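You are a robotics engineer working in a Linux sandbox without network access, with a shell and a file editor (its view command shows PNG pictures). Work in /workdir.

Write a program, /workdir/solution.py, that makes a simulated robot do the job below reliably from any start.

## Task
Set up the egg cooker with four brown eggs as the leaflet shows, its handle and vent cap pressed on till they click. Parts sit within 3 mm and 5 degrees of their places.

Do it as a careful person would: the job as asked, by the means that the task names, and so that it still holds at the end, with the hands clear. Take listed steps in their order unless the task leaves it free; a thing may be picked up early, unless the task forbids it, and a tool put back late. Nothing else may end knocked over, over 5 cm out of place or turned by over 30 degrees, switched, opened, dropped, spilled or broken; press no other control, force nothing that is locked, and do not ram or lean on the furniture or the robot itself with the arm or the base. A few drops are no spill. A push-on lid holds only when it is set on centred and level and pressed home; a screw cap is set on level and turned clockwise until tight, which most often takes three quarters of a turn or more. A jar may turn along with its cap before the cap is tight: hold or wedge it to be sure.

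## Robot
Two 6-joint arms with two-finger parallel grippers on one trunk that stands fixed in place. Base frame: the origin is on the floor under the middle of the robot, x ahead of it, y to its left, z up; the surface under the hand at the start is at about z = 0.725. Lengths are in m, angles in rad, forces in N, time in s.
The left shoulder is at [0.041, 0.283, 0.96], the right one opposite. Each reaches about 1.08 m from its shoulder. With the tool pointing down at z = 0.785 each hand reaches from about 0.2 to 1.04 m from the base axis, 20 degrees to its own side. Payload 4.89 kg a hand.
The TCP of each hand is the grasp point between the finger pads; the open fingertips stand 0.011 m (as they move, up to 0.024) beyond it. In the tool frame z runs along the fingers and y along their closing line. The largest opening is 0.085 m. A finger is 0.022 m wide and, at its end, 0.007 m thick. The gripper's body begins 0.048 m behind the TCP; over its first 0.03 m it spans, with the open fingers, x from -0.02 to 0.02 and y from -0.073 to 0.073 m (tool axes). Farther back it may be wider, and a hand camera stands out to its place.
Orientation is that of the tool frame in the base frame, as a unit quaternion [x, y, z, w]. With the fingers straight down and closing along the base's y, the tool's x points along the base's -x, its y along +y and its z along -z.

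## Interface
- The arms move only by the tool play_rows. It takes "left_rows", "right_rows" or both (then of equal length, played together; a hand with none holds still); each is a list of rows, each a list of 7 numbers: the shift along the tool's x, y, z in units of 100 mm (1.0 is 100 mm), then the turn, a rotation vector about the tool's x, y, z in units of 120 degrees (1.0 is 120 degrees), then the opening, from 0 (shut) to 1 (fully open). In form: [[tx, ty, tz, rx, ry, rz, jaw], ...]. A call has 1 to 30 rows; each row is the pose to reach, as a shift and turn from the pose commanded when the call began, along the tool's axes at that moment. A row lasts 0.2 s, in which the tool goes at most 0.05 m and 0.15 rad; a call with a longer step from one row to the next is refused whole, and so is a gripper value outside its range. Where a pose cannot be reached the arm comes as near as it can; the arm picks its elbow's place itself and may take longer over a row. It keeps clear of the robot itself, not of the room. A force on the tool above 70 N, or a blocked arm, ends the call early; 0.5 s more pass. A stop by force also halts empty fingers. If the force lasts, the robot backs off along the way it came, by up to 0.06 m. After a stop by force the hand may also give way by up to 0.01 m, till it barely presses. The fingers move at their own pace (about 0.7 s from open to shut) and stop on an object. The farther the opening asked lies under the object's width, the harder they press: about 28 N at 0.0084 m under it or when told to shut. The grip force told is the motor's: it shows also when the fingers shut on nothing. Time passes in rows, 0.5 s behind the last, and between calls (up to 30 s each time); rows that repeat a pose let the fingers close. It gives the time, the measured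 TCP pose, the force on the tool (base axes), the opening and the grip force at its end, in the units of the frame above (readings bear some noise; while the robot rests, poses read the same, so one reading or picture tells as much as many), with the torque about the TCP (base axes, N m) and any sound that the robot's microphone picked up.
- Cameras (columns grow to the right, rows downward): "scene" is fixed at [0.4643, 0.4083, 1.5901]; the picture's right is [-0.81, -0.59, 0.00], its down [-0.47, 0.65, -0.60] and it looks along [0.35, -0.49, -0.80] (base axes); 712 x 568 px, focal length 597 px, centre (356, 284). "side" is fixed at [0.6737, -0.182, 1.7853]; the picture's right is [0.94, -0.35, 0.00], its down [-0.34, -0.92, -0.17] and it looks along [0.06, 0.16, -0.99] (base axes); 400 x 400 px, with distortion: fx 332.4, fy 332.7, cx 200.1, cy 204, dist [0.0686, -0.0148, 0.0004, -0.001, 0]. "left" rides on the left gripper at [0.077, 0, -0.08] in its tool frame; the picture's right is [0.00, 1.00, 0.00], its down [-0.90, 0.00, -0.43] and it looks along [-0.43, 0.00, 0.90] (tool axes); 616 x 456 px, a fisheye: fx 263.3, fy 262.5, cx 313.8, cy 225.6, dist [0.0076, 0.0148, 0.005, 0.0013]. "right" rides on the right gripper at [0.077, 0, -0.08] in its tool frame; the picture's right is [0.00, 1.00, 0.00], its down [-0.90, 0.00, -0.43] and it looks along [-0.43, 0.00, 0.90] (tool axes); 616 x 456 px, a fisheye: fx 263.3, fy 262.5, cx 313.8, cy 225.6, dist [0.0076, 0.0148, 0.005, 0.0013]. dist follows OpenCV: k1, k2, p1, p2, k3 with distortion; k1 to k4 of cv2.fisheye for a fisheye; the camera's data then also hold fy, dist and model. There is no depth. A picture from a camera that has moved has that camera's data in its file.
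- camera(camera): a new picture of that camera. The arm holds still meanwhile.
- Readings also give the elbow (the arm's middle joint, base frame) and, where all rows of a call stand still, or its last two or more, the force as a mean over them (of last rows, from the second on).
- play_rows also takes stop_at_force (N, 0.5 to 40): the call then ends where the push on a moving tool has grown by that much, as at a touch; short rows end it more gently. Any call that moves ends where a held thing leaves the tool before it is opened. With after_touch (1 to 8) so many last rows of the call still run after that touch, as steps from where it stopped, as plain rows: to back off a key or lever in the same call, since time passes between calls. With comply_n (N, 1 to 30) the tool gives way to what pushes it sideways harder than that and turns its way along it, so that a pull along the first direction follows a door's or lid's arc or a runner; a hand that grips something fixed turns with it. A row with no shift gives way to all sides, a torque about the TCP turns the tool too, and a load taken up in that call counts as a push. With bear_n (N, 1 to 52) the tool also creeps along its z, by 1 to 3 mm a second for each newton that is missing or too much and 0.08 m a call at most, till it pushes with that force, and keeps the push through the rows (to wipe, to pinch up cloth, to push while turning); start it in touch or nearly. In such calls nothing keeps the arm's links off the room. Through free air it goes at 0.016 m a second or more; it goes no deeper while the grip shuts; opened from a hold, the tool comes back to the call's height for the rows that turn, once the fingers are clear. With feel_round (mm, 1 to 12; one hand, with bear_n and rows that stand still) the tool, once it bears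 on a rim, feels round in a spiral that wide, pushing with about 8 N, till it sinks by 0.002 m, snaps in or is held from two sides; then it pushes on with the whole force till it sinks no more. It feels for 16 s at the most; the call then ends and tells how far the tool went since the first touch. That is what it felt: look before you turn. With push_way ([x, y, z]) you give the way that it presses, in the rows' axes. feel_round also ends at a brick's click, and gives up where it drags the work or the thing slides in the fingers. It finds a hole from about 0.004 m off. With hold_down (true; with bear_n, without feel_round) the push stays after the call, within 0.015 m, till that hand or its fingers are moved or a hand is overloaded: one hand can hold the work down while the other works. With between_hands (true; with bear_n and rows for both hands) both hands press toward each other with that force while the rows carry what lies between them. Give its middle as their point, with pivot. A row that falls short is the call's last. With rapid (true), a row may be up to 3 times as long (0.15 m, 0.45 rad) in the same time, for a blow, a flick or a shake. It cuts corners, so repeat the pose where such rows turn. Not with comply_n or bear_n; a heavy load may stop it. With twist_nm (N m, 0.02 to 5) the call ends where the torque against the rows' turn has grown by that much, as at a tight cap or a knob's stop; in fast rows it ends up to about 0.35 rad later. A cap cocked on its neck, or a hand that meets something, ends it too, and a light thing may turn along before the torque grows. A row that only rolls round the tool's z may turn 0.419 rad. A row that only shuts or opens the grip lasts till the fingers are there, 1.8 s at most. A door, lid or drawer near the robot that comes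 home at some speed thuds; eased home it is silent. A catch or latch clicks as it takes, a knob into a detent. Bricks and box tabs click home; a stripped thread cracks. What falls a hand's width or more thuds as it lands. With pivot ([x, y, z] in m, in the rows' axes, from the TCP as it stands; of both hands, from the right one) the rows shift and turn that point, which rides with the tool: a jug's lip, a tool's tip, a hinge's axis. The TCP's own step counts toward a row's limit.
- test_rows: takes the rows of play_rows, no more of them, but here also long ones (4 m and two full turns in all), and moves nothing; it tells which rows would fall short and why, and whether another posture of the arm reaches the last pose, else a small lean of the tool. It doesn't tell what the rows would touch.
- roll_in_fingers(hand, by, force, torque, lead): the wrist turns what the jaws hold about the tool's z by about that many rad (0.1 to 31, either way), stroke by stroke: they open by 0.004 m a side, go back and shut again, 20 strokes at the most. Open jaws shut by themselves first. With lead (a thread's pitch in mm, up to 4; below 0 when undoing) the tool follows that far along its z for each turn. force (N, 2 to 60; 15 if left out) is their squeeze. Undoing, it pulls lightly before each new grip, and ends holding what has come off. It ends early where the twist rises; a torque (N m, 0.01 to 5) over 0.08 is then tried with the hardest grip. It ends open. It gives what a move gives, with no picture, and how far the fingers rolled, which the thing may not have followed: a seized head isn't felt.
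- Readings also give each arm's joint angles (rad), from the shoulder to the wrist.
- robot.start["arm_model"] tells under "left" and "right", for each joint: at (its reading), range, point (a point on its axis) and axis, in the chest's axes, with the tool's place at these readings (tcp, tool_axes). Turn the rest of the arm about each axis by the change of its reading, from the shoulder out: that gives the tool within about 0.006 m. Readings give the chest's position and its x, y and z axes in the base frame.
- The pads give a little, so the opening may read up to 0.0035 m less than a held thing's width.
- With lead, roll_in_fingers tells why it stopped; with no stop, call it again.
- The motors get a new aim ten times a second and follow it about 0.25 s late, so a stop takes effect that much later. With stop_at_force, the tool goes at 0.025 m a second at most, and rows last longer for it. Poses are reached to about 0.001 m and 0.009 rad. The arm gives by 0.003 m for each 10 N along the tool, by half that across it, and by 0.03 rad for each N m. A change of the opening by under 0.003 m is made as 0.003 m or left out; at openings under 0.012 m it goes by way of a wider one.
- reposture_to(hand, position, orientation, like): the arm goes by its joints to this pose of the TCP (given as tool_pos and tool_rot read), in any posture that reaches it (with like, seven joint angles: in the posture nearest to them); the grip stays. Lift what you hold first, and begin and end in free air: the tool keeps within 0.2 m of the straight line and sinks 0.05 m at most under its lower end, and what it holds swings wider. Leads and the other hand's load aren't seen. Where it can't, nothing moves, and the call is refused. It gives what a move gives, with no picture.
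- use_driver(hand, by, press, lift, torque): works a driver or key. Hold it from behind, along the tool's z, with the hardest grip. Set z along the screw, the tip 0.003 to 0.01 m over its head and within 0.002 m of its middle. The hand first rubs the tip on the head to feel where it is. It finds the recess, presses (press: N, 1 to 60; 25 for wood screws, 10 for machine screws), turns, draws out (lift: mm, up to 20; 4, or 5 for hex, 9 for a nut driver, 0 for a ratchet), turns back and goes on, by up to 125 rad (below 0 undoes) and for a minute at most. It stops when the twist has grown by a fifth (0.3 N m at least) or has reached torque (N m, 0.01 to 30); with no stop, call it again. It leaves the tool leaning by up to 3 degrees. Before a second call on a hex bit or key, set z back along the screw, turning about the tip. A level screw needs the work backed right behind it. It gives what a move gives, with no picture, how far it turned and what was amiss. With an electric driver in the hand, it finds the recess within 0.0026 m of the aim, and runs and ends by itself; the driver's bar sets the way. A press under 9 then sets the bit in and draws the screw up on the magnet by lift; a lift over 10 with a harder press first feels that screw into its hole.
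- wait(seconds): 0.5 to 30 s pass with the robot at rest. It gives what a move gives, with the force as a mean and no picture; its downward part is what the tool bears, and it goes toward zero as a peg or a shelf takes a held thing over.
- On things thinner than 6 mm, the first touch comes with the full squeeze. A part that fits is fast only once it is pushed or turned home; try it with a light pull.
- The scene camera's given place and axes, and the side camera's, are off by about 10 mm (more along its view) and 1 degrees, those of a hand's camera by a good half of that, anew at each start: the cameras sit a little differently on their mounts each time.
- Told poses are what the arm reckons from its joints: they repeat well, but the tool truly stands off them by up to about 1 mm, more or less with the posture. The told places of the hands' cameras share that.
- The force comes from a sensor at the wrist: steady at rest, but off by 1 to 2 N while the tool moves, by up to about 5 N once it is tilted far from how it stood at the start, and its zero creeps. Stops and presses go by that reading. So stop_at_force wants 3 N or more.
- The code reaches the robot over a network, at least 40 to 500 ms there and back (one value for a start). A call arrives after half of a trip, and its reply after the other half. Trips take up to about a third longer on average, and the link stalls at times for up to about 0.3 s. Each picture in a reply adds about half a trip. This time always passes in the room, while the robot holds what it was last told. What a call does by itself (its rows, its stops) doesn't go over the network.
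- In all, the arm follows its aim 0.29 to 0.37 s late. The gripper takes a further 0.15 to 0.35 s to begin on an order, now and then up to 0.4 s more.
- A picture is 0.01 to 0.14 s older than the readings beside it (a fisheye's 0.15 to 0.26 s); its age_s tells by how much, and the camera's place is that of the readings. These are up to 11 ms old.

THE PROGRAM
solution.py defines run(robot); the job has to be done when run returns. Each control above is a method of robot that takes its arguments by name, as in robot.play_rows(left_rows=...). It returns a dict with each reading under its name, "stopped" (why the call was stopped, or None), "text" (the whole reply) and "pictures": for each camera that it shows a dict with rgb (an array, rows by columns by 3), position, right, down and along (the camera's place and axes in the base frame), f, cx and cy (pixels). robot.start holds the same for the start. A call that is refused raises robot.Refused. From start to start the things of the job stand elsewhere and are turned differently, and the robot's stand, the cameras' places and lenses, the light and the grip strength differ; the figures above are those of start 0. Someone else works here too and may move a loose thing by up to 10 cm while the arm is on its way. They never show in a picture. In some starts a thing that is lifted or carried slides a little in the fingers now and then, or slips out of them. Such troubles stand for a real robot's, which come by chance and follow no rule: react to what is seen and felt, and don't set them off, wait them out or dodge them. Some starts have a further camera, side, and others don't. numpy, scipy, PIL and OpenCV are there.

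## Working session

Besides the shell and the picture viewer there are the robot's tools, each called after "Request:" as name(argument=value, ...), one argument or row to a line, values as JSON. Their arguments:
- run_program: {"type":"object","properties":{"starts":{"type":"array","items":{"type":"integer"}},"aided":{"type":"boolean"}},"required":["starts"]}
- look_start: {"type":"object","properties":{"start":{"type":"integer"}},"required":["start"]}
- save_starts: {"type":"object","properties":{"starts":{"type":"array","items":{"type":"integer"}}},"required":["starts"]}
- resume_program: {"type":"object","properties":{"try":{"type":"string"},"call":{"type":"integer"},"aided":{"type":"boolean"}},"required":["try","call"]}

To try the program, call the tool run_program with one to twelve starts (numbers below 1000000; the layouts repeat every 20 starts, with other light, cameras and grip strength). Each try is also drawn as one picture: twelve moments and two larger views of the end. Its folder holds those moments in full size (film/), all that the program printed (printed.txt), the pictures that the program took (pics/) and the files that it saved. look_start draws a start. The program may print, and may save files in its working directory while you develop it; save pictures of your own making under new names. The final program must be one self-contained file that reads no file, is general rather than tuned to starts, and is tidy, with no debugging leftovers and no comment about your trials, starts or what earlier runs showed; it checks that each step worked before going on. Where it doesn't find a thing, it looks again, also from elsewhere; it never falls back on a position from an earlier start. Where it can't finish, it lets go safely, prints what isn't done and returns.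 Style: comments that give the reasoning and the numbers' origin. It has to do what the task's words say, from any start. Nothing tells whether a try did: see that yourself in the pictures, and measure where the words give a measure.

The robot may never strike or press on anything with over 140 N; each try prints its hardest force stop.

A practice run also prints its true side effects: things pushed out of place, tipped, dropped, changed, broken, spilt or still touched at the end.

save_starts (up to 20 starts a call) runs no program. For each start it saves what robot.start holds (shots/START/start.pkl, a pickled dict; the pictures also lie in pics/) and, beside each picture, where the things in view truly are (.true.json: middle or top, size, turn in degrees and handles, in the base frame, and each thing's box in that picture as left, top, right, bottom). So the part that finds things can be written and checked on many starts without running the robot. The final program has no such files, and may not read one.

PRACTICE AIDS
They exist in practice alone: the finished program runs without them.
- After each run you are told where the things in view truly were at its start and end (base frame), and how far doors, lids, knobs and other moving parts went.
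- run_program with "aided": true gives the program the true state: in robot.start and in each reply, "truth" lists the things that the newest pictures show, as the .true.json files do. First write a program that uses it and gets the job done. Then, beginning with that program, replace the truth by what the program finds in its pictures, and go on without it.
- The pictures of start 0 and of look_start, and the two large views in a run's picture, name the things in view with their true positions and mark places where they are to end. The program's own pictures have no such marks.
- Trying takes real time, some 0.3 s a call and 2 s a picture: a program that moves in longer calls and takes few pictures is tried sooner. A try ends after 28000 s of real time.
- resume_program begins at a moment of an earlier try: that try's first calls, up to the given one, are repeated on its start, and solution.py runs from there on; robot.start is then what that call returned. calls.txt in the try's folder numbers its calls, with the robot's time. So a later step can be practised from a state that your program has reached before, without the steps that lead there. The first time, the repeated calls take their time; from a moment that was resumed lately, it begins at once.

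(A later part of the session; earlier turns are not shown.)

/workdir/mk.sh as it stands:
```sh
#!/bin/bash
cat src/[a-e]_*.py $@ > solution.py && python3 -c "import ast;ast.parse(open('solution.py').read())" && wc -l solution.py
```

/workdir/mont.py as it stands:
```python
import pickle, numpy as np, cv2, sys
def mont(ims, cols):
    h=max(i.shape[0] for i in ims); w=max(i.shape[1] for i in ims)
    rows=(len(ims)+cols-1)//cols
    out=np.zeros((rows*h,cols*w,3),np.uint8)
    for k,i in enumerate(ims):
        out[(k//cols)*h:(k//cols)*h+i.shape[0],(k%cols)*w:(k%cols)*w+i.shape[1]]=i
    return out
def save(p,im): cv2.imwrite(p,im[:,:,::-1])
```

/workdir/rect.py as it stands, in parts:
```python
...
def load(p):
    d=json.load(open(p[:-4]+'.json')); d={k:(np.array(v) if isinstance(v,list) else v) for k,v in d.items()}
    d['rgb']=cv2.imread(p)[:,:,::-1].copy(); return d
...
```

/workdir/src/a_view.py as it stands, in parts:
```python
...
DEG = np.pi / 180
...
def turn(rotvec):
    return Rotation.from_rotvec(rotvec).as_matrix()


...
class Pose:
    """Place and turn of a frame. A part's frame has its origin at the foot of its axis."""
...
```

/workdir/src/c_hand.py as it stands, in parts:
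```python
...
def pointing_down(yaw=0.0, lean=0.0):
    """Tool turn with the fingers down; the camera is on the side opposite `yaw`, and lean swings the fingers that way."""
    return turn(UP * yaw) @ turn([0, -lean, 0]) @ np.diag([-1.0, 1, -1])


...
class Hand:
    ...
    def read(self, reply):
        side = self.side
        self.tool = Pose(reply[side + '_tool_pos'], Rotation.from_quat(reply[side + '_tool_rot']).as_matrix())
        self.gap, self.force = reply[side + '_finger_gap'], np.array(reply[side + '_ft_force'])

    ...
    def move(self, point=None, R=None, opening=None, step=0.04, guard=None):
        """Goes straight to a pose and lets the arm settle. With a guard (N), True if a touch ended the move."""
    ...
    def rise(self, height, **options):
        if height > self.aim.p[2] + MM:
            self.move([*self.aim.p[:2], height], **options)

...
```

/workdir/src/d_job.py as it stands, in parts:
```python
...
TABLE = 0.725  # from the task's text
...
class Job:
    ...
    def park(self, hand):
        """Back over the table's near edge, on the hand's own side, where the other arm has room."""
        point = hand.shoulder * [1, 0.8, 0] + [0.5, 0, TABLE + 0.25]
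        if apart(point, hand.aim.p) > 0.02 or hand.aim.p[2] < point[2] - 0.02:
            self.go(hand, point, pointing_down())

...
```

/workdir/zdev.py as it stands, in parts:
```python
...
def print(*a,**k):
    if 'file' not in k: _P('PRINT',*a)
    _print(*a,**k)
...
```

Request:
run_program(
  starts=[26,27,28,29,30,31],
  aided=true,
)

```text
start 26: the program ran to its end; ended at 563 s after 324 calls; force stops 0; side effects: none; picture: runs/014_start26/film.png
truly, at the start (base frame, m): egg cooker base middle [0.784, -0.067, 0.757], turned -84.0 degrees; egg rack middle [0.874, 0.178, 0.745], turned -105.0 degrees; brown egg middle [0.699, 0.272, 0.767], turned -105.0 degrees; brown egg middle [0.772, 0.253, 0.767], turned -105.0 degrees; brown egg middle [0.68, 0.199, 0.767], turned -105.0 degrees; brown egg middle [0.753, 0.181, 0.767], turned -105.0 degrees; dome lid middle [0.82, -0.33, 0.786], turned -75.0 degrees; rack handle middle [0.655, -0.311, 0.769], turned -75.0 degrees; steam vent cap middle [0.683, -0.418, 0.745], turned -75.0 degrees; white prep board middle [0.804, 0.206, 0.741], turned -105.0 degrees; grey prep board middle [0.762, -0.345, 0.735], turned -75.0 degrees
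truly, at the end (base frame, m): egg cooker base middle [0.722, -0.12, 0.757], turned -83.0 degrees; egg rack middle [0.723, -0.12, 0.787], turned -83.0 degrees; brown egg middle [0.758, -0.147, 0.809], turned -142.0 degrees; brown egg middle [0.688, -0.093, 0.809], turned -142.0 degrees; brown egg middle [0.75, -0.085, 0.809], turned -50.0 degrees; brown egg middle [0.696, -0.155, 0.809], turned -49.0 degrees; dome lid middle [0.722, -0.121, 0.834], turned -75.0 degrees; rack handle middle [0.723, -0.12, 0.823], turned -76.0 degrees; steam vent cap middle [0.722, -0.121, 0.891], turned -76.0 degrees; grey prep board middle [0.762, -0.345, 0.735], turned -75.0 degrees; white prep board middle [0.804, 0.206, 0.741], turned -104.0 degrees; yellow beaker middle [0.885, -0.55, 0.769], turned -90.0 degrees
The egg cooker is set up.

start 27: the program ran to its end; ended at 774 s after 466 calls; force stops 0; side effects: none; picture: runs/014_start27/film.png
truly, at the start (base frame, m): egg cooker base middle [0.827, -0.04, 0.757], turned -92.0 degrees; egg rack middle [0.88, 0.176, 0.745], turned -96.0 degrees; brown egg middle [0.694, 0.245, 0.767], turned -96.0 degrees; brown egg middle [0.768, 0.236, 0.767], turned -96.0 degrees; brown egg middle [0.685, 0.17, 0.767], turned -96.0 degrees; brown egg middle [0.76, 0.162, 0.767], turned -96.0 degrees; dome lid middle [0.868, -0.314, 0.786], turned -107.0 degrees; rack handle middle [0.737, -0.211, 0.769], turned -107.0 degrees; steam vent cap middle [0.705, -0.316, 0.745], turned -107.0 degrees; white prep board middle [0.806, 0.194, 0.741], turned -96.0 degrees; grey prep board middle [0.81, -0.296, 0.735], turned -107.0 degrees
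truly, at the end (base frame, m): egg cooker base middle [0.782, -0.043, 0.757], turned -95.0 degrees; egg rack middle [0.784, -0.044, 0.787], turned -95.0 degrees; brown egg middle [0.813, -0.078, 0.809], turned -146.0 degrees; brown egg middle [0.755, -0.01, 0.809], turned -146.0 degrees; brown egg middle [0.818, -0.015, 0.809], turned -56.0 degrees; brown egg middle [0.75, -0.073, 0.809], turned -56.0 degrees; dome lid middle [0.783, -0.044, 0.834], turned -107.0 degrees; rack handle middle [0.784, -0.044, 0.823], turned -106.0 degrees; steam vent cap middle [0.783, -0.044, 0.891], turned -106.0 degrees; grey prep board middle [0.81, -0.296, 0.735], turned -107.0 degrees; white prep board middle [0.806, 0.194, 0.741], turned -96.0 degrees; yellow beaker middle [0.885, -0.55, 0.769], turned -90.0 degrees
The egg cooker is set up.

start 28: the program ran to its end; ended at 800 s after 489 calls; force stops 0; side effects: none; picture: runs/014_start28/film.png
truly, at the start (base frame, m): egg cooker base middle [0.876, -0.045, 0.757], turned -92.0 degrees; egg rack middle [0.877, 0.185, 0.745], turned -104.0 degrees; brown egg middle [0.702, 0.277, 0.767], turned -104.0 degrees; brown egg middle [0.775, 0.259, 0.767], turned -104.0 degrees; brown egg middle [0.684, 0.205, 0.767], turned -104.0 degrees; brown egg middle [0.757, 0.186, 0.767], turned -104.0 degrees; dome lid middle [0.861, -0.288, 0.786], turned -84.0 degrees; rack handle middle [0.701, -0.245, 0.769], turned -84.0 degrees; steam vent cap middle [0.713, -0.354, 0.745], turned -84.0 degrees; grey prep board middle [0.802, -0.295, 0.735], turned -84.0 degrees; yellow beaker middle [0.885, -0.55, 0.769], turned -90.0 degrees; green beaker middle [0.98, -0.505, 0.769], turned -90.0 degrees;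 white prep board middle [0.807, 0.213, 0.741], turned -104.0 degrees
truly, at the end (base frame, m): egg cooker base middle [0.78, -0.048, 0.757], turned -96.0 degrees; egg rack middle [0.781, -0.049, 0.787], turned -95.0 degrees; brown egg middle [0.815, -0.02, 0.809], turned -66.0 degrees; brown egg middle [0.753, -0.015, 0.809], turned -154.0 degrees; brown egg middle [0.81, -0.083, 0.809], turned -154.0 degrees; brown egg middle [0.747, -0.078, 0.809], turned -64.0 degrees; dome lid middle [0.779, -0.048, 0.834], turned -83.0 degrees; rack handle middle [0.781, -0.049, 0.823], turned -83.0 degrees; steam vent cap middle [0.779, -0.048, 0.891], turned -83.0 degrees; grey prep board middle [0.802, -0.295, 0.735], turned -84.0 degrees; white prep board middle [0.807, 0.213, 0.741], turned -104.0 degrees; yellow beaker middle [0.885, -0.55, 0.769], turned -90.0 degrees
egg 1 into its cup: the egg slipped out of the fingers
egg 1 into its cup: the egg slipped out of the fingers
egg 1 into its cup: the egg is no longer where it was seen
egg 2 into its cup: the egg slipped out of the fingers
egg 2 into its cup: the egg doesn't stand upright in its cup
lid onto the base: the lid slipped out of the fingers
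The egg cooker is set up.

start 29: the program ran to its end; ended at 635 s after 384 calls; force stops 0; side effects: none; picture: runs/014_start29/film.png
truly, at the start (base frame, m): egg cooker base middle [0.782, -0.051, 0.757], turned -99.0 degrees; egg rack middle [0.839, 0.18, 0.745], turned -86.0 degrees; brown egg middle [0.644, 0.213, 0.767], turned -86.0 degrees; brown egg middle [0.719, 0.219, 0.767], turned -86.0 degrees; brown egg middle [0.649, 0.138, 0.767], turned -86.0 degrees; brown egg middle [0.724, 0.144, 0.767], turned -86.0 degrees; dome lid middle [0.875, -0.328, 0.786], turned -92.0 degrees; rack handle middle [0.722, -0.263, 0.769], turned -92.0 degrees; steam vent cap middle [0.719, -0.373, 0.745], turned -92.0 degrees; grey prep board middle [0.815, -0.326, 0.735], turned -92.0 degrees; white prep board middle [0.764, 0.184, 0.741], turned -86.0 degrees; yellow beaker middle [0.885, -0.55, 0.769], turned -90.0 degrees; green beaker middle [0.98, -0.505, 0.769], turned -90.0 degrees
truly, at the end (base frame, m): egg cooker base middle [0.782, -0.051, 0.757], turned -99.0 degrees; egg rack middle [0.784, -0.051, 0.787], turned -99.0 degrees; brown egg middle [0.82, -0.025, 0.809], turned -49.0 degrees; brown egg middle [0.81, -0.087, 0.809], turned -139.0 degrees; brown egg middle [0.748, -0.077, 0.809], turned -45.0 degrees; brown egg middle [0.758, -0.015, 0.809], turned -139.0 degrees; dome lid middle [0.783, -0.049, 0.834], turned -99.0 degrees; rack handle middle [0.784, -0.051, 0.823], turned -92.0 degrees; steam vent cap middle [0.783, -0.049, 0.891], turned -93.0 degrees; white prep board middle [0.764, 0.184, 0.741], turned -86.0 degrees; grey prep board middle [0.815, -0.326, 0.735], turned -92.0 degrees; yellow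 beaker middle [0.885, -0.55, 0.769], turned -90.0 degrees
lid onto the base: the lid slipped out of the fingers
The egg cooker is set up.

start 30: the program ran to its end; ended at 441 s after 298 calls; force stops 0; side effects: none; picture: runs/014_start30/film.png
truly, at the start (base frame, m): egg cooker base middle [0.776, -0.037, 0.757], turned -68.0 degrees; egg rack middle [0.876, 0.234, 0.745], turned -83.0 degrees; brown egg middle [0.679, 0.256, 0.767], turned -83.0 degrees; brown egg middle [0.754, 0.266, 0.767], turned -83.0 degrees; brown egg middle [0.689, 0.182, 0.767], turned -83.0 degrees; brown egg middle [0.763, 0.191, 0.767], turned -83.0 degrees; dome lid middle [0.829, -0.281, 0.786], turned -85.0 degrees; rack handle middle [0.67, -0.235, 0.769], turned -85.0 degrees; steam vent cap middle [0.68, -0.345, 0.745], turned -85.0 degrees; grey prep board middle [0.77, -0.286, 0.735], turned -85.0 degrees; white prep board middle [0.801, 0.234, 0.741], turned -83.0 degrees
truly, at the end (base frame, m): egg cooker base middle [0.776, -0.037, 0.757], turned -68.0 degrees; egg rack middle [0.777, -0.037, 0.787], turned -68.0 degrees; brown egg middle [0.736, -0.02, 0.809], turned -106.0 degrees; brown egg middle [0.818, -0.055, 0.809], turned -106.0 degrees; brown egg middle [0.76, -0.078, 0.809], turned -16.0 degrees; brown egg middle [0.794, 0.004, 0.809], turned -15.0 degrees; dome lid middle [0.775, -0.037, 0.834], turned -84.0 degrees; rack handle middle [0.777, -0.037, 0.823], turned -84.0 degrees; steam vent cap middle [0.775, -0.037, 0.891], turned -84.0 degrees; grey prep board middle [0.77, -0.286, 0.735], turned -85.0 degrees; white prep board middle [0.801, 0.234, 0.741], turned -83.0 degrees; yellow beaker middle [0.885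, -0.55, 0.769], turned -90.0 degrees
The egg cooker is set up.

start 31: the program ran to its end; ended at 698 s after 388 calls; force stops 0; side effects: none; picture: runs/014_start31/film.png
truly, at the start (base frame, m): egg cooker base middle [0.788, -0.055, 0.757], turned -99.0 degrees; egg rack middle [0.884, 0.181, 0.745], turned -87.0 degrees; brown egg middle [0.689, 0.217, 0.767], turned -87.0 degrees; brown egg middle [0.764, 0.221, 0.767], turned -87.0 degrees; brown egg middle [0.693, 0.142, 0.767], turned -87.0 degrees; brown egg middle [0.768, 0.146, 0.767], turned -87.0 degrees; dome lid middle [0.835, -0.323, 0.786], turned -102.0 degrees; rack handle middle [0.696, -0.233, 0.769], turned -102.0 degrees; steam vent cap middle [0.673, -0.34, 0.745], turned -102.0 degrees; grey prep board middle [0.777, -0.311, 0.735], turned -102.0 degrees; white prep board middle [0.808, 0.186, 0.741], turned -87.0 degrees
truly, at the end (base frame, m): egg cooker base middle [0.774, -0.055, 0.757], turned -100.0 degrees; egg rack middle [0.774, -0.055, 0.787], turned -100.0 degrees; brown egg middle [0.8, -0.091, 0.809], turned -139.0 degrees; brown egg middle [0.748, -0.019, 0.809], turned -142.0 degrees; brown egg middle [0.81, -0.029, 0.809], turned -47.0 degrees; brown egg middle [0.737, -0.081, 0.809], turned -47.0 degrees; dome lid middle [0.773, -0.056, 0.834], turned -103.0 degrees; rack handle middle [0.774, -0.055, 0.823], turned -101.0 degrees; steam vent cap middle [0.76, -0.207, 0.745], turned -23.0 degrees; grey prep board middle [0.777, -0.311, 0.735], turned -102.0 degrees; white prep board middle [0.808, 0.186, 0.741], turned -87.0 degrees; yellow beaker middle [0.885, -0.55, 0.769], turned -90.0 degrees
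vent cap onto the lid: the cap slipped out of the fingers
Stopped: the cap can't be found standing anywhere. Not done: vent cap onto the lid
```

```bash
cd /workdir; S='s/ +/ /g; s/lean\[-?0.0 -?0.0\] //'; for s in 28 29 31; do echo == $s; grep -B2 SLIP runs/014_start$s/trace.txt | grep -E 'play' | sed -E "$S" | cut -c1-120; done; python3 - <<'E'
import pickle
L=pickle.load(open('runs/014_start31/log.pkl','rb'))
for i,e in list(enumerate(L))[::-1]:
    T=[t for t in e['truth'] if 'cap' in t['name']]
    if T: print(i,e['p'],T[0]); break
E
for s in 26 27 28 29 30 31; do echo -n "$s: "; for st in put_handle put_lid put_cap; do awk "/STEP $st/{f=1} /STEP/&&!/STEP $st/{f=0} f" runs/014_start$s/trace.txt | grep -E "INJECT|3.5}" | grep -v 'gap 0.0' | awk '/INJECT/{printf "%s %s:",$3,$NF} !/INJECT/{n++} END{printf " %d touches; ",n}'; done; echo; done; awk '$1>270 && $1<372' runs/014_start28/trace.txt | grep -E 'EGG|PRINT|HOLD|STEP' | sed -E "$S" | cut -c1-130
```

```text
== 28
 235.5 play l 1 [702.3 277.2 782.4] e [0.1 -0.1 -0.1] F [-0.5 0.5 0.9] gap 41.3 
 237.4 play l 5 [702.2 277.2 802.1] e [-0.0 -0.1 -0.3] F [-0.1 -0.1 -0.6] gap 41.3 
 239.8 play l 10 [702.6 277.1 901.5] e [0.4 -0.1 -5.3] F [-0.3 -0.4 -0.1] gap 36.8 SLIP 
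 275.9 play l 1 [703.2 283.2 783.7] e [0.3 -0.2 0.4] F [-0.5 -1.0 1.7] gap 41.6 
 278.0 play l 6 [704.2 287.5 802.7] e [-0.1 0.0 -0.2] F [0.0 -0.4 -1.3] gap 41.6 
 279.7 play l 10 [703.8 287.4 860.7] e [-0.4 -0.1 -45.9] F [-0.1 0.0 -1.0] gap 35.8 SLIP 
 403.0 play l 1 [702.0 273.0 782.9] e [-0.2 0.1 -0.3] F [0.3 0.6 0.4] gap 41.6 
 405.5 play l 5 [702.9 270.1 802.9] e [0.1 -0.1 0.0] F [0.0 1.0 -0.3] gap 38.1 SLIP 
 653.4 play r 1 [862.8 -287.4 848.7] e [0.1 0.2 -0.0] F [1.3 -0.9 0.6] gap 25.0 
 655.0 play r 5 [862.6 -287.5 868.8] e [-0.1 0.0 0.1] F [1.2 -0.3 -0.8] gap 0.0 SLIP 
== 29
 392.9 play r 1 [874.9 -329.1 848.8] e [0.1 -0.2 -0.1] F [0.2 0.0 0.2] gap 24.8 
 395.0 play r 6 [874.8 -328.8 868.7] e [-0.0 0.2 -0.2] F [0.1 -0.3 -1.6] gap 24.8 
 397.1 play r 11 [874.9 -328.7 947.9] e [0.1 0.2 -32.9] F [-0.6 0.5 -0.6] gap 0.0 SLIP 
== 31
 492.7 play r 14 [673.5 -341.0 931.6] e [0.2 -0.2 0.1] F [0.2 0.7 -0.1] gap 31.5 
 494.8 play r 12 [733.1 -178.6 931.2] e [-44.6 -122.7 -0.4] F [0.1 0.6 0.3] gap 0.0 SLIP ['heard: thud']
138 [ 0.7617 -0.214   0.8166] {'name': 'steam vent cap', 'centre': [0.76, -0.207, 0.745], 'size': [0.032, 0.032, 0.024], 'yaw': -23.0, 'tilt': 180, 'foot_top_z': [0.733, 0.757]}
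26: handle [2.8]: 8 touches; lid [1.9]: 1 touches; cap [1.6]: 2 touches; 
27: handle [3.9]: 20 touches; lid [3.8]: 15 touches; cap [2.7]: 12 touches; 
28: handle [3.8]: 11 touches; lid [3.0]: 2 touches; cap [3.2]: 8 touches; 
29: handle [2.0]: 2 touches; lid [3.5]: 10 touches; cap [3.5]: 12 touches; 
30: handle [3.0]: 8 touches; lid [1.6]: 1 touches; cap [2.4]: 2 touches; 
31: handle [3.2]: 7 touches; lid [2.0]: 1 touches; cap [2.6]: 0 touches; 
 279.7 PRINT egg 1 into its cup: the egg slipped out of the fingers
 282.9 STEP put_egg (2, 0) call 176
 296.1 EGG 0 None 
 313.5 PRINT egg 1 into its cup: the egg is no longer where it was seen
 318.1 STEP put_egg (3, 0) call 196
 331.6 EGG 0 None 
 360.3 HOLD egg [0.2 -0.1 44.6] lean[-0.1 0.1] yaw -180.0 | err[-0.3 0.5 0.3] ttilt 0 tyaw -65
 364.7 HOLD egg [0.2 -0.1 44.6] lean[-0.1 0.1] yaw -180.0 | err[0.4 0.5 0.5] ttilt 0 tyaw -65
 368.9 HOLD egg [0.2 -0.1 44.6] lean[-0.1 0.1] yaw -180.0 | err[0.1 0.2 0.7] ttilt 0 tyaw -65
```

View /workdir/runs/014_start31/film.png

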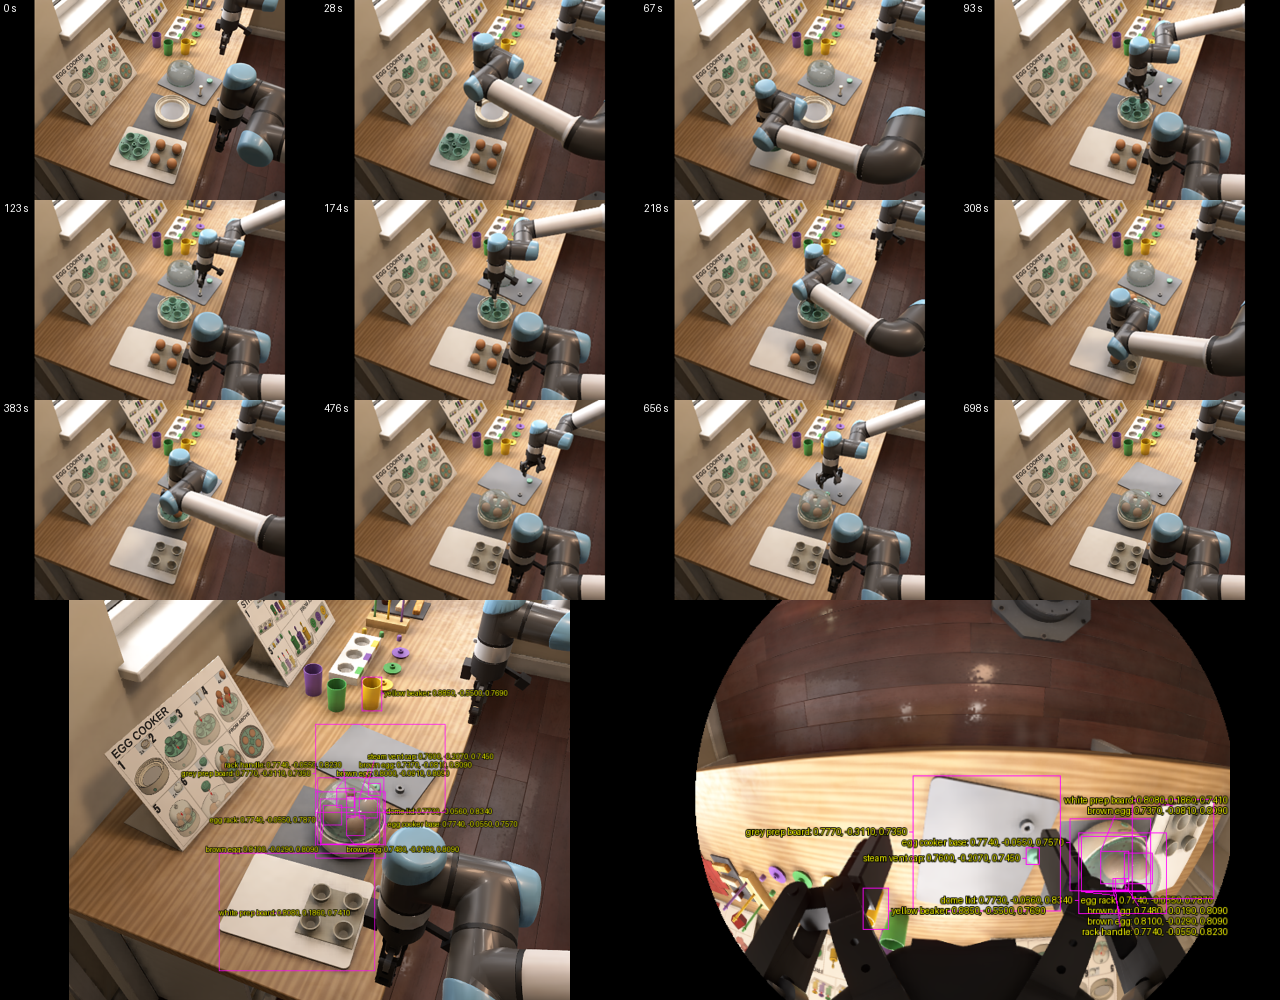

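```bash
cd /workdir; cat > kin.py <<'E'
exec(open('dev.py').read())
st=pickle.load(open('shots/0/start.pkl','rb'))
chest=Pose(st['chest position'],np.array(st['chest axes']).T)
def fk(side,q):
    m=st['arm_model'][side]; T=chest; P=[]
    for k in range(len(m['at'])):
        p=np.array(m['point'][k]); R=turn(np.array(m['axis'][k])*(q[k]-m['at'][k])); P.append(T(p)); T=T@Pose(p-R@p,R)
    return T@Pose(m['tcp'],np.array(m['tool_axes']).T),P
def ik(side,goal,q0):
    def f(q):
        T,_=fk(side,q); return np.r_[T.p-goal.p,0.3*Rotation.from_matrix(T.R@goal.R.T).as_rotvec(),1e-4*(q-q0)]
    m=st['arm_model'][side]; r=np.array(m['range'],float); r[:,0]-=1e-6; r[:,1]+=1e-6
    s=least_squares(f,np.clip(q0,r[:,0],r[:,1]),bounds=(r[:,0],r[:,1])); return s.x,np.linalg.norm(s.fun[:6])
if __name__=='__main__':
  for side in ('right',):
    m=st['arm_model'][side]
    for k,v in m.items(): print(k,np.round(np.array(v,float),3).tolist())
    q=np.array(m['at'],float)
    for lean in (0,30,45,60,75,90):
        q,e=ik(side,Pose([0.78,-0.06,0.85],pointing_down(0.45,lean*DEG)),q); print(lean,round(e,4),q,np.round(fk(side,q)[1][3:],3).tolist())
E
python3 kin.py; python3 - <<'E'
import pickle
for s in (0,1,2,3,8):
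    import json,glob
    d=json.load(open(f'shots/{s}/pics/000_scene.true.json')); d=d if isinstance(d,list) else d.get('things',d)
    print(s,[(t['name'],t['centre'],t['size']) for t in d if not any(w in t['name'] for w in('egg','lid','cap','handle'))])
E
```

```text
at [-0.071, 0.297, 0.0, 1.493, 1.789, 1.571, -0.069]
range [[-2.967, 2.967], [-1.658, 1.955], [0.0, 0.0], [0.035, 2.862], [-1.152, 4.765], [-2.967, 2.967], [-3.054, 3.054]]
point [[0.06, -0.42, 0.0], [0.07, -0.282, 0.0], [0.07, -0.282, 0.0], [0.184, -0.422, 0.406], [0.566, -0.449, 0.321], [0.575, -0.322, 0.321], [0.675, -0.329, 0.221]]
axis [[0.0, 0.0, 1.0], [0.07, 0.998, 0.0], [0.0, 0.0, 0.0], [0.07, 0.998, 0.0], [-0.07, -0.998, 0.0], [-0.998, 0.07, 0.0], [-0.0, -0.0, -1.0]]
slides [0.0, 0.0, 0.0, 0.0, 0.0, 0.0, 0.0]
tcp [0.675, -0.329, 0.079]
tool_axes [[-1.0, 0.001, 0.0], [0.001, 1.0, -0.0], [-0.0, -0.0, -1.0]]
0 0.0 [ 0.3   0.88  0.    1.06  1.93  1.57 -0.15] [[0.371, -0.318, 1.231], [0.721, -0.211, 1.092], [0.684, -0.089, 1.092], [0.78, -0.06, 0.992]]
30 0.0 [ 0.27  0.75  0.    1.54  2.81  1.48 -0.16] [[0.338, -0.336, 1.27], [0.621, -0.258, 1.01], [0.587, -0.136, 1.01], [0.716, -0.091, 0.973]]
45 0.0 [ 0.25  0.8   0.    1.67  3.24  1.43 -0.14] [[0.352, -0.337, 1.257], [0.589, -0.275, 0.951], [0.557, -0.152, 0.951], [0.69, -0.104, 0.951]]
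60 0.0 [ 0.24  0.9   0.    1.72  3.65  1.39 -0.11] [[0.382, -0.334, 1.224], [0.572, -0.287, 0.885], [0.542, -0.163, 0.885], [0.669, -0.114, 0.921]]
75 0.0 [ 0.23  1.04  0.    1.67  4.02  1.36 -0.06] [[0.416, -0.329, 1.173], [0.573, -0.291, 0.816], [0.544, -0.168, 0.816], [0.656, -0.12, 0.887]]
90 0.0 [ 0.23  1.2   0.    1.54  4.32  1.35 -0.  ] [[0.445, -0.323, 1.112], [0.591, -0.289, 0.75], [0.562, -0.165, 0.75], [0.652, -0.122, 0.85]]
0 [('grey prep board', [0.815, -0.323, 0.735], [0.22, 0.3, 0.02]), ('white prep board', [0.786, 0.206, 0.741], [0.22, 0.3, 0.032]), ('yellow beaker', [0.885, -0.55, 0.769], [0.06, 0.058, 0.088]), ('green beaker', [0.98, -0.505, 0.769], [0.06, 0.058, 0.088])]
1 [('grey prep board', [0.766, -0.286, 0.735], [0.22, 0.3, 0.02]), ('white prep board', [0.808, 0.224, 0.741], [0.22, 0.3, 0.032])]
2 [('grey prep board', [0.763, -0.307, 0.735], [0.22, 0.3, 0.02]), ('white prep board', [0.749, 0.179, 0.741], [0.22, 0.3, 0.032])]
3 [('grey prep board', [0.829, -0.309, 0.735], [0.22, 0.3, 0.02]), ('white prep board', [0.818, 0.195, 0.741], [0.22, 0.3, 0.032])]
8 [('white prep board', [0.807, 0.212, 0.741], [0.22, 0.3, 0.032]), ('grey prep board', [0.802, -0.295, 0.735], [0.22, 0.3, 0.02])]
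```

```bash
cd /workdir; cat > zleaf.py <<'E'

def run(robot):
    j=Job(robot); j.park(j.right); h=j.left
    for x,leans in ((0.95,(30,40,50,60,70)),(0.66,(-30,-45,-60,-70))):
        for lean in leans:
            h.move([x,0.40,0.9],pointing_down(0,lean*DEG),0.032); h.move([x,0.40,0.85],step=0.02,guard=4)
            t=h.move([x,0.40,0.73],step=0.004,guard=3.5)
            l=abs(lean)*DEG
            print(lean,t,round((h.tool.p[2]-TABLE)*1e3,1),'tip',round(23.3*np.cos(l)+11*np.sin(l),1),'cam',round((h.tool@h.mount).p[2]*1e3-725,1))
            if lean in(60,-60): robot.camera(camera='scene')
            h.rise(0.88)
E
./mk.sh zleaf.py
```

```text
1282 solution.py
```

Request:
run_program(
  starts=[0],
  aided=true,
)

```text
start 0: the program ran to its end; ended at 114 s after 39 calls; force stops 0; side effects: none; picture: runs/015_start0/film.png
truly, at the start (base frame, m): egg cooker base middle [0.789, -0.052, 0.757], turned -69.0 degrees; egg rack middle [0.861, 0.201, 0.745], turned -86.0 degrees; brown egg middle [0.666, 0.235, 0.767], turned -86.0 degrees; brown egg middle [0.74, 0.24, 0.767], turned -86.0 degrees; brown egg middle [0.671, 0.16, 0.767], turned -86.0 degrees; brown egg middle [0.746, 0.165, 0.767], turned -86.0 degrees; dome lid middle [0.874, -0.33, 0.786], turned -98.0 degrees; rack handle middle [0.729, -0.251, 0.769], turned -98.0 degrees; steam vent cap middle [0.714, -0.36, 0.745], turned -98.0 degrees; grey prep board middle [0.815, -0.323, 0.735], turned -98.0 degrees; white prep board middle [0.786, 0.206, 0.741], turned -86.0 degrees; yellow beaker middle [0.885, -0.55, 0.769], turned -90.0 degrees; green beaker middle [0.98, -0.505, 0.769], turned -90.0 degrees
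truly, at the end (base frame, m): egg cooker base middle [0.789, -0.052, 0.757], turned -69.0 degrees; egg rack middle [0.861, 0.201, 0.745], turned -86.0 degrees; brown egg middle [0.666, 0.235, 0.767], turned -86.0 degrees; brown egg middle [0.74, 0.24, 0.767], turned -86.0 degrees; brown egg middle [0.671, 0.16, 0.767], turned -86.0 degrees; brown egg middle [0.746, 0.165, 0.767], turned -86.0 degrees; dome lid middle [0.874, -0.33, 0.786], turned -98.0 degrees; rack handle middle [0.729, -0.251, 0.769], turned -98.0 degrees; steam vent cap middle [0.714, -0.36, 0.745], turned -98.0 degrees; white prep board middle [0.786, 0.206, 0.741], turned -86.0 degrees; grey prep board middle [0.815, -0.323, 0.735], turned -98.0 degrees; yellow beaker middle [0.885, -0.55, 0.769], turned -90.0 degrees
30 True 24.9 tip 25.7 cam 54.5
40 True 24.1 tip 24.9 cam 35.6
50 True 22.6 tip 23.4 cam 14.2
60 True 39.5 tip 21.2 cam 11.2
70 True 81.5 tip 18.3 cam 35.5
-30 True 25.4 tip 25.7 cam 132.8
-45 True 24.1 tip 24.3 cam 135.0
-60 True 21.1 tip 21.2 cam 127.8
-70 True 18.5 tip 18.3 cam 118.4
```

```bash
cd /workdir; python3 - <<'E'
import cv2,glob,numpy as np
F=sorted(f for f in glob.glob('runs/015_start0/pics/*scene.png') if '/000_' not in f)
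cv2.imwrite('v/a.png',np.hstack([cv2.imread(f)[:,60:] for f in F]))
E
```

```text
(no output)
```

View /workdir/v/a.png

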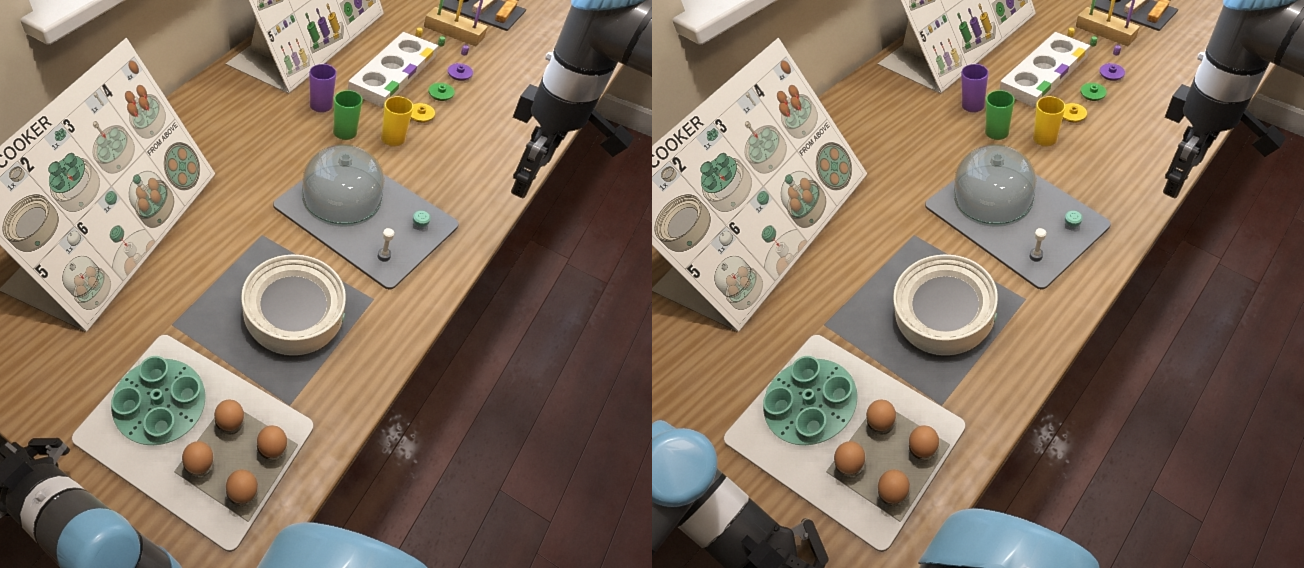

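```bash
cd /workdir; python3 - <<'E'
import pickle,glob
for r in ['012_start1','012_start6','012_start16','012_start18','012_start19','014_start31','014_start28']:
    L=pickle.load(open(f'runs/{r}/log.pkl','rb')); seen={}
    for i,e in enumerate(L):
        for t in e['truth'] or []:
            if t['tilt']>6 and any(w in t['name'] for w in('brown','cap','handle')):
                seen.setdefault((t['name'].split()[-1],tuple(round(c,2) for c in t['centre'])),[t['tilt'],t['centre'][2],t['yaw'],[]])[3].append(i)
    print(r,'; '.join(f'{k[0]}{k[1][:2]} t{v[0]} z{v[1]} n{len(v[3])}' for k,v in seen.items() if len(v[3])>1))
E
```

```text
012_start1 egg(0.74, -0.3) t64 z0.759 n12; egg(0.76, -0.26) t103 z0.778 n12; egg(0.82, -0.1) t68 z0.8 n12; egg(0.71, -0.27) t62 z0.766 n12; cap(0.69, -0.34) t139 z0.751 n12
012_start6 egg(0.73, -0.5) t95 z0.751 n60; egg(1.03, -0.22) t89 z0.746 n60; egg(0.66, -0.24) t138 z0.75 n4; egg(0.79, -0.3) t78 z0.753 n60; handle(0.69, -0.23) t151 z0.758 n4; egg(0.66, -0.25) t131 z0.75 n56; handle(0.68, -0.23) t149 z0.758 n56; cap(0.8, -0.38) t180 z0.745 n27
012_start16 egg(0.81, -0.14) t82 z0.746 n4; egg(0.87, -0.12) t89 z0.746 n3; egg(0.73, -0.27) t109 z0.755 n27; egg(0.8, -0.21) t89 z0.754 n3; handle(0.79, -0.08) t87 z0.787 n3; egg(0.89, -0.23) t89 z0.754 n24; egg(0.89, -0.14) t89 z0.746 n24; egg(0.84, -0.26) t78 z0.753 n24; handle(0.74, -0.11) t87 z0.773 n24; cap(0.68, -0.49) t180 z0.737 n24
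012_start18 egg(0.93, 0.03) t78 z0.745 n30; egg(0.81, -0.03) t78 z0.745 n30; egg(0.72, -0.2) t47 z0.815 n8; egg(0.67, -0.19) t109 z0.803 n8; cap(0.67, -0.42) t44 z0.745 n30; egg(0.66, -0.18) t105 z0.801 n22; egg(0.7, -0.21) t17 z0.81 n21
012_start19 egg(0.94, -0.55) t89 z0.746 n10; egg(0.92, -0.5) t78 z0.745 n10; egg(0.94, -0.29) t90 z0.746 n10; cap(0.69, -0.37) t140 z0.75 n2; cap(0.69, -0.36) t140 z0.75 n8
014_start31 cap(0.76, -0.21) t180 z0.745 n36
014_start28 egg(0.7, 0.28) t18 z0.768 n47
```

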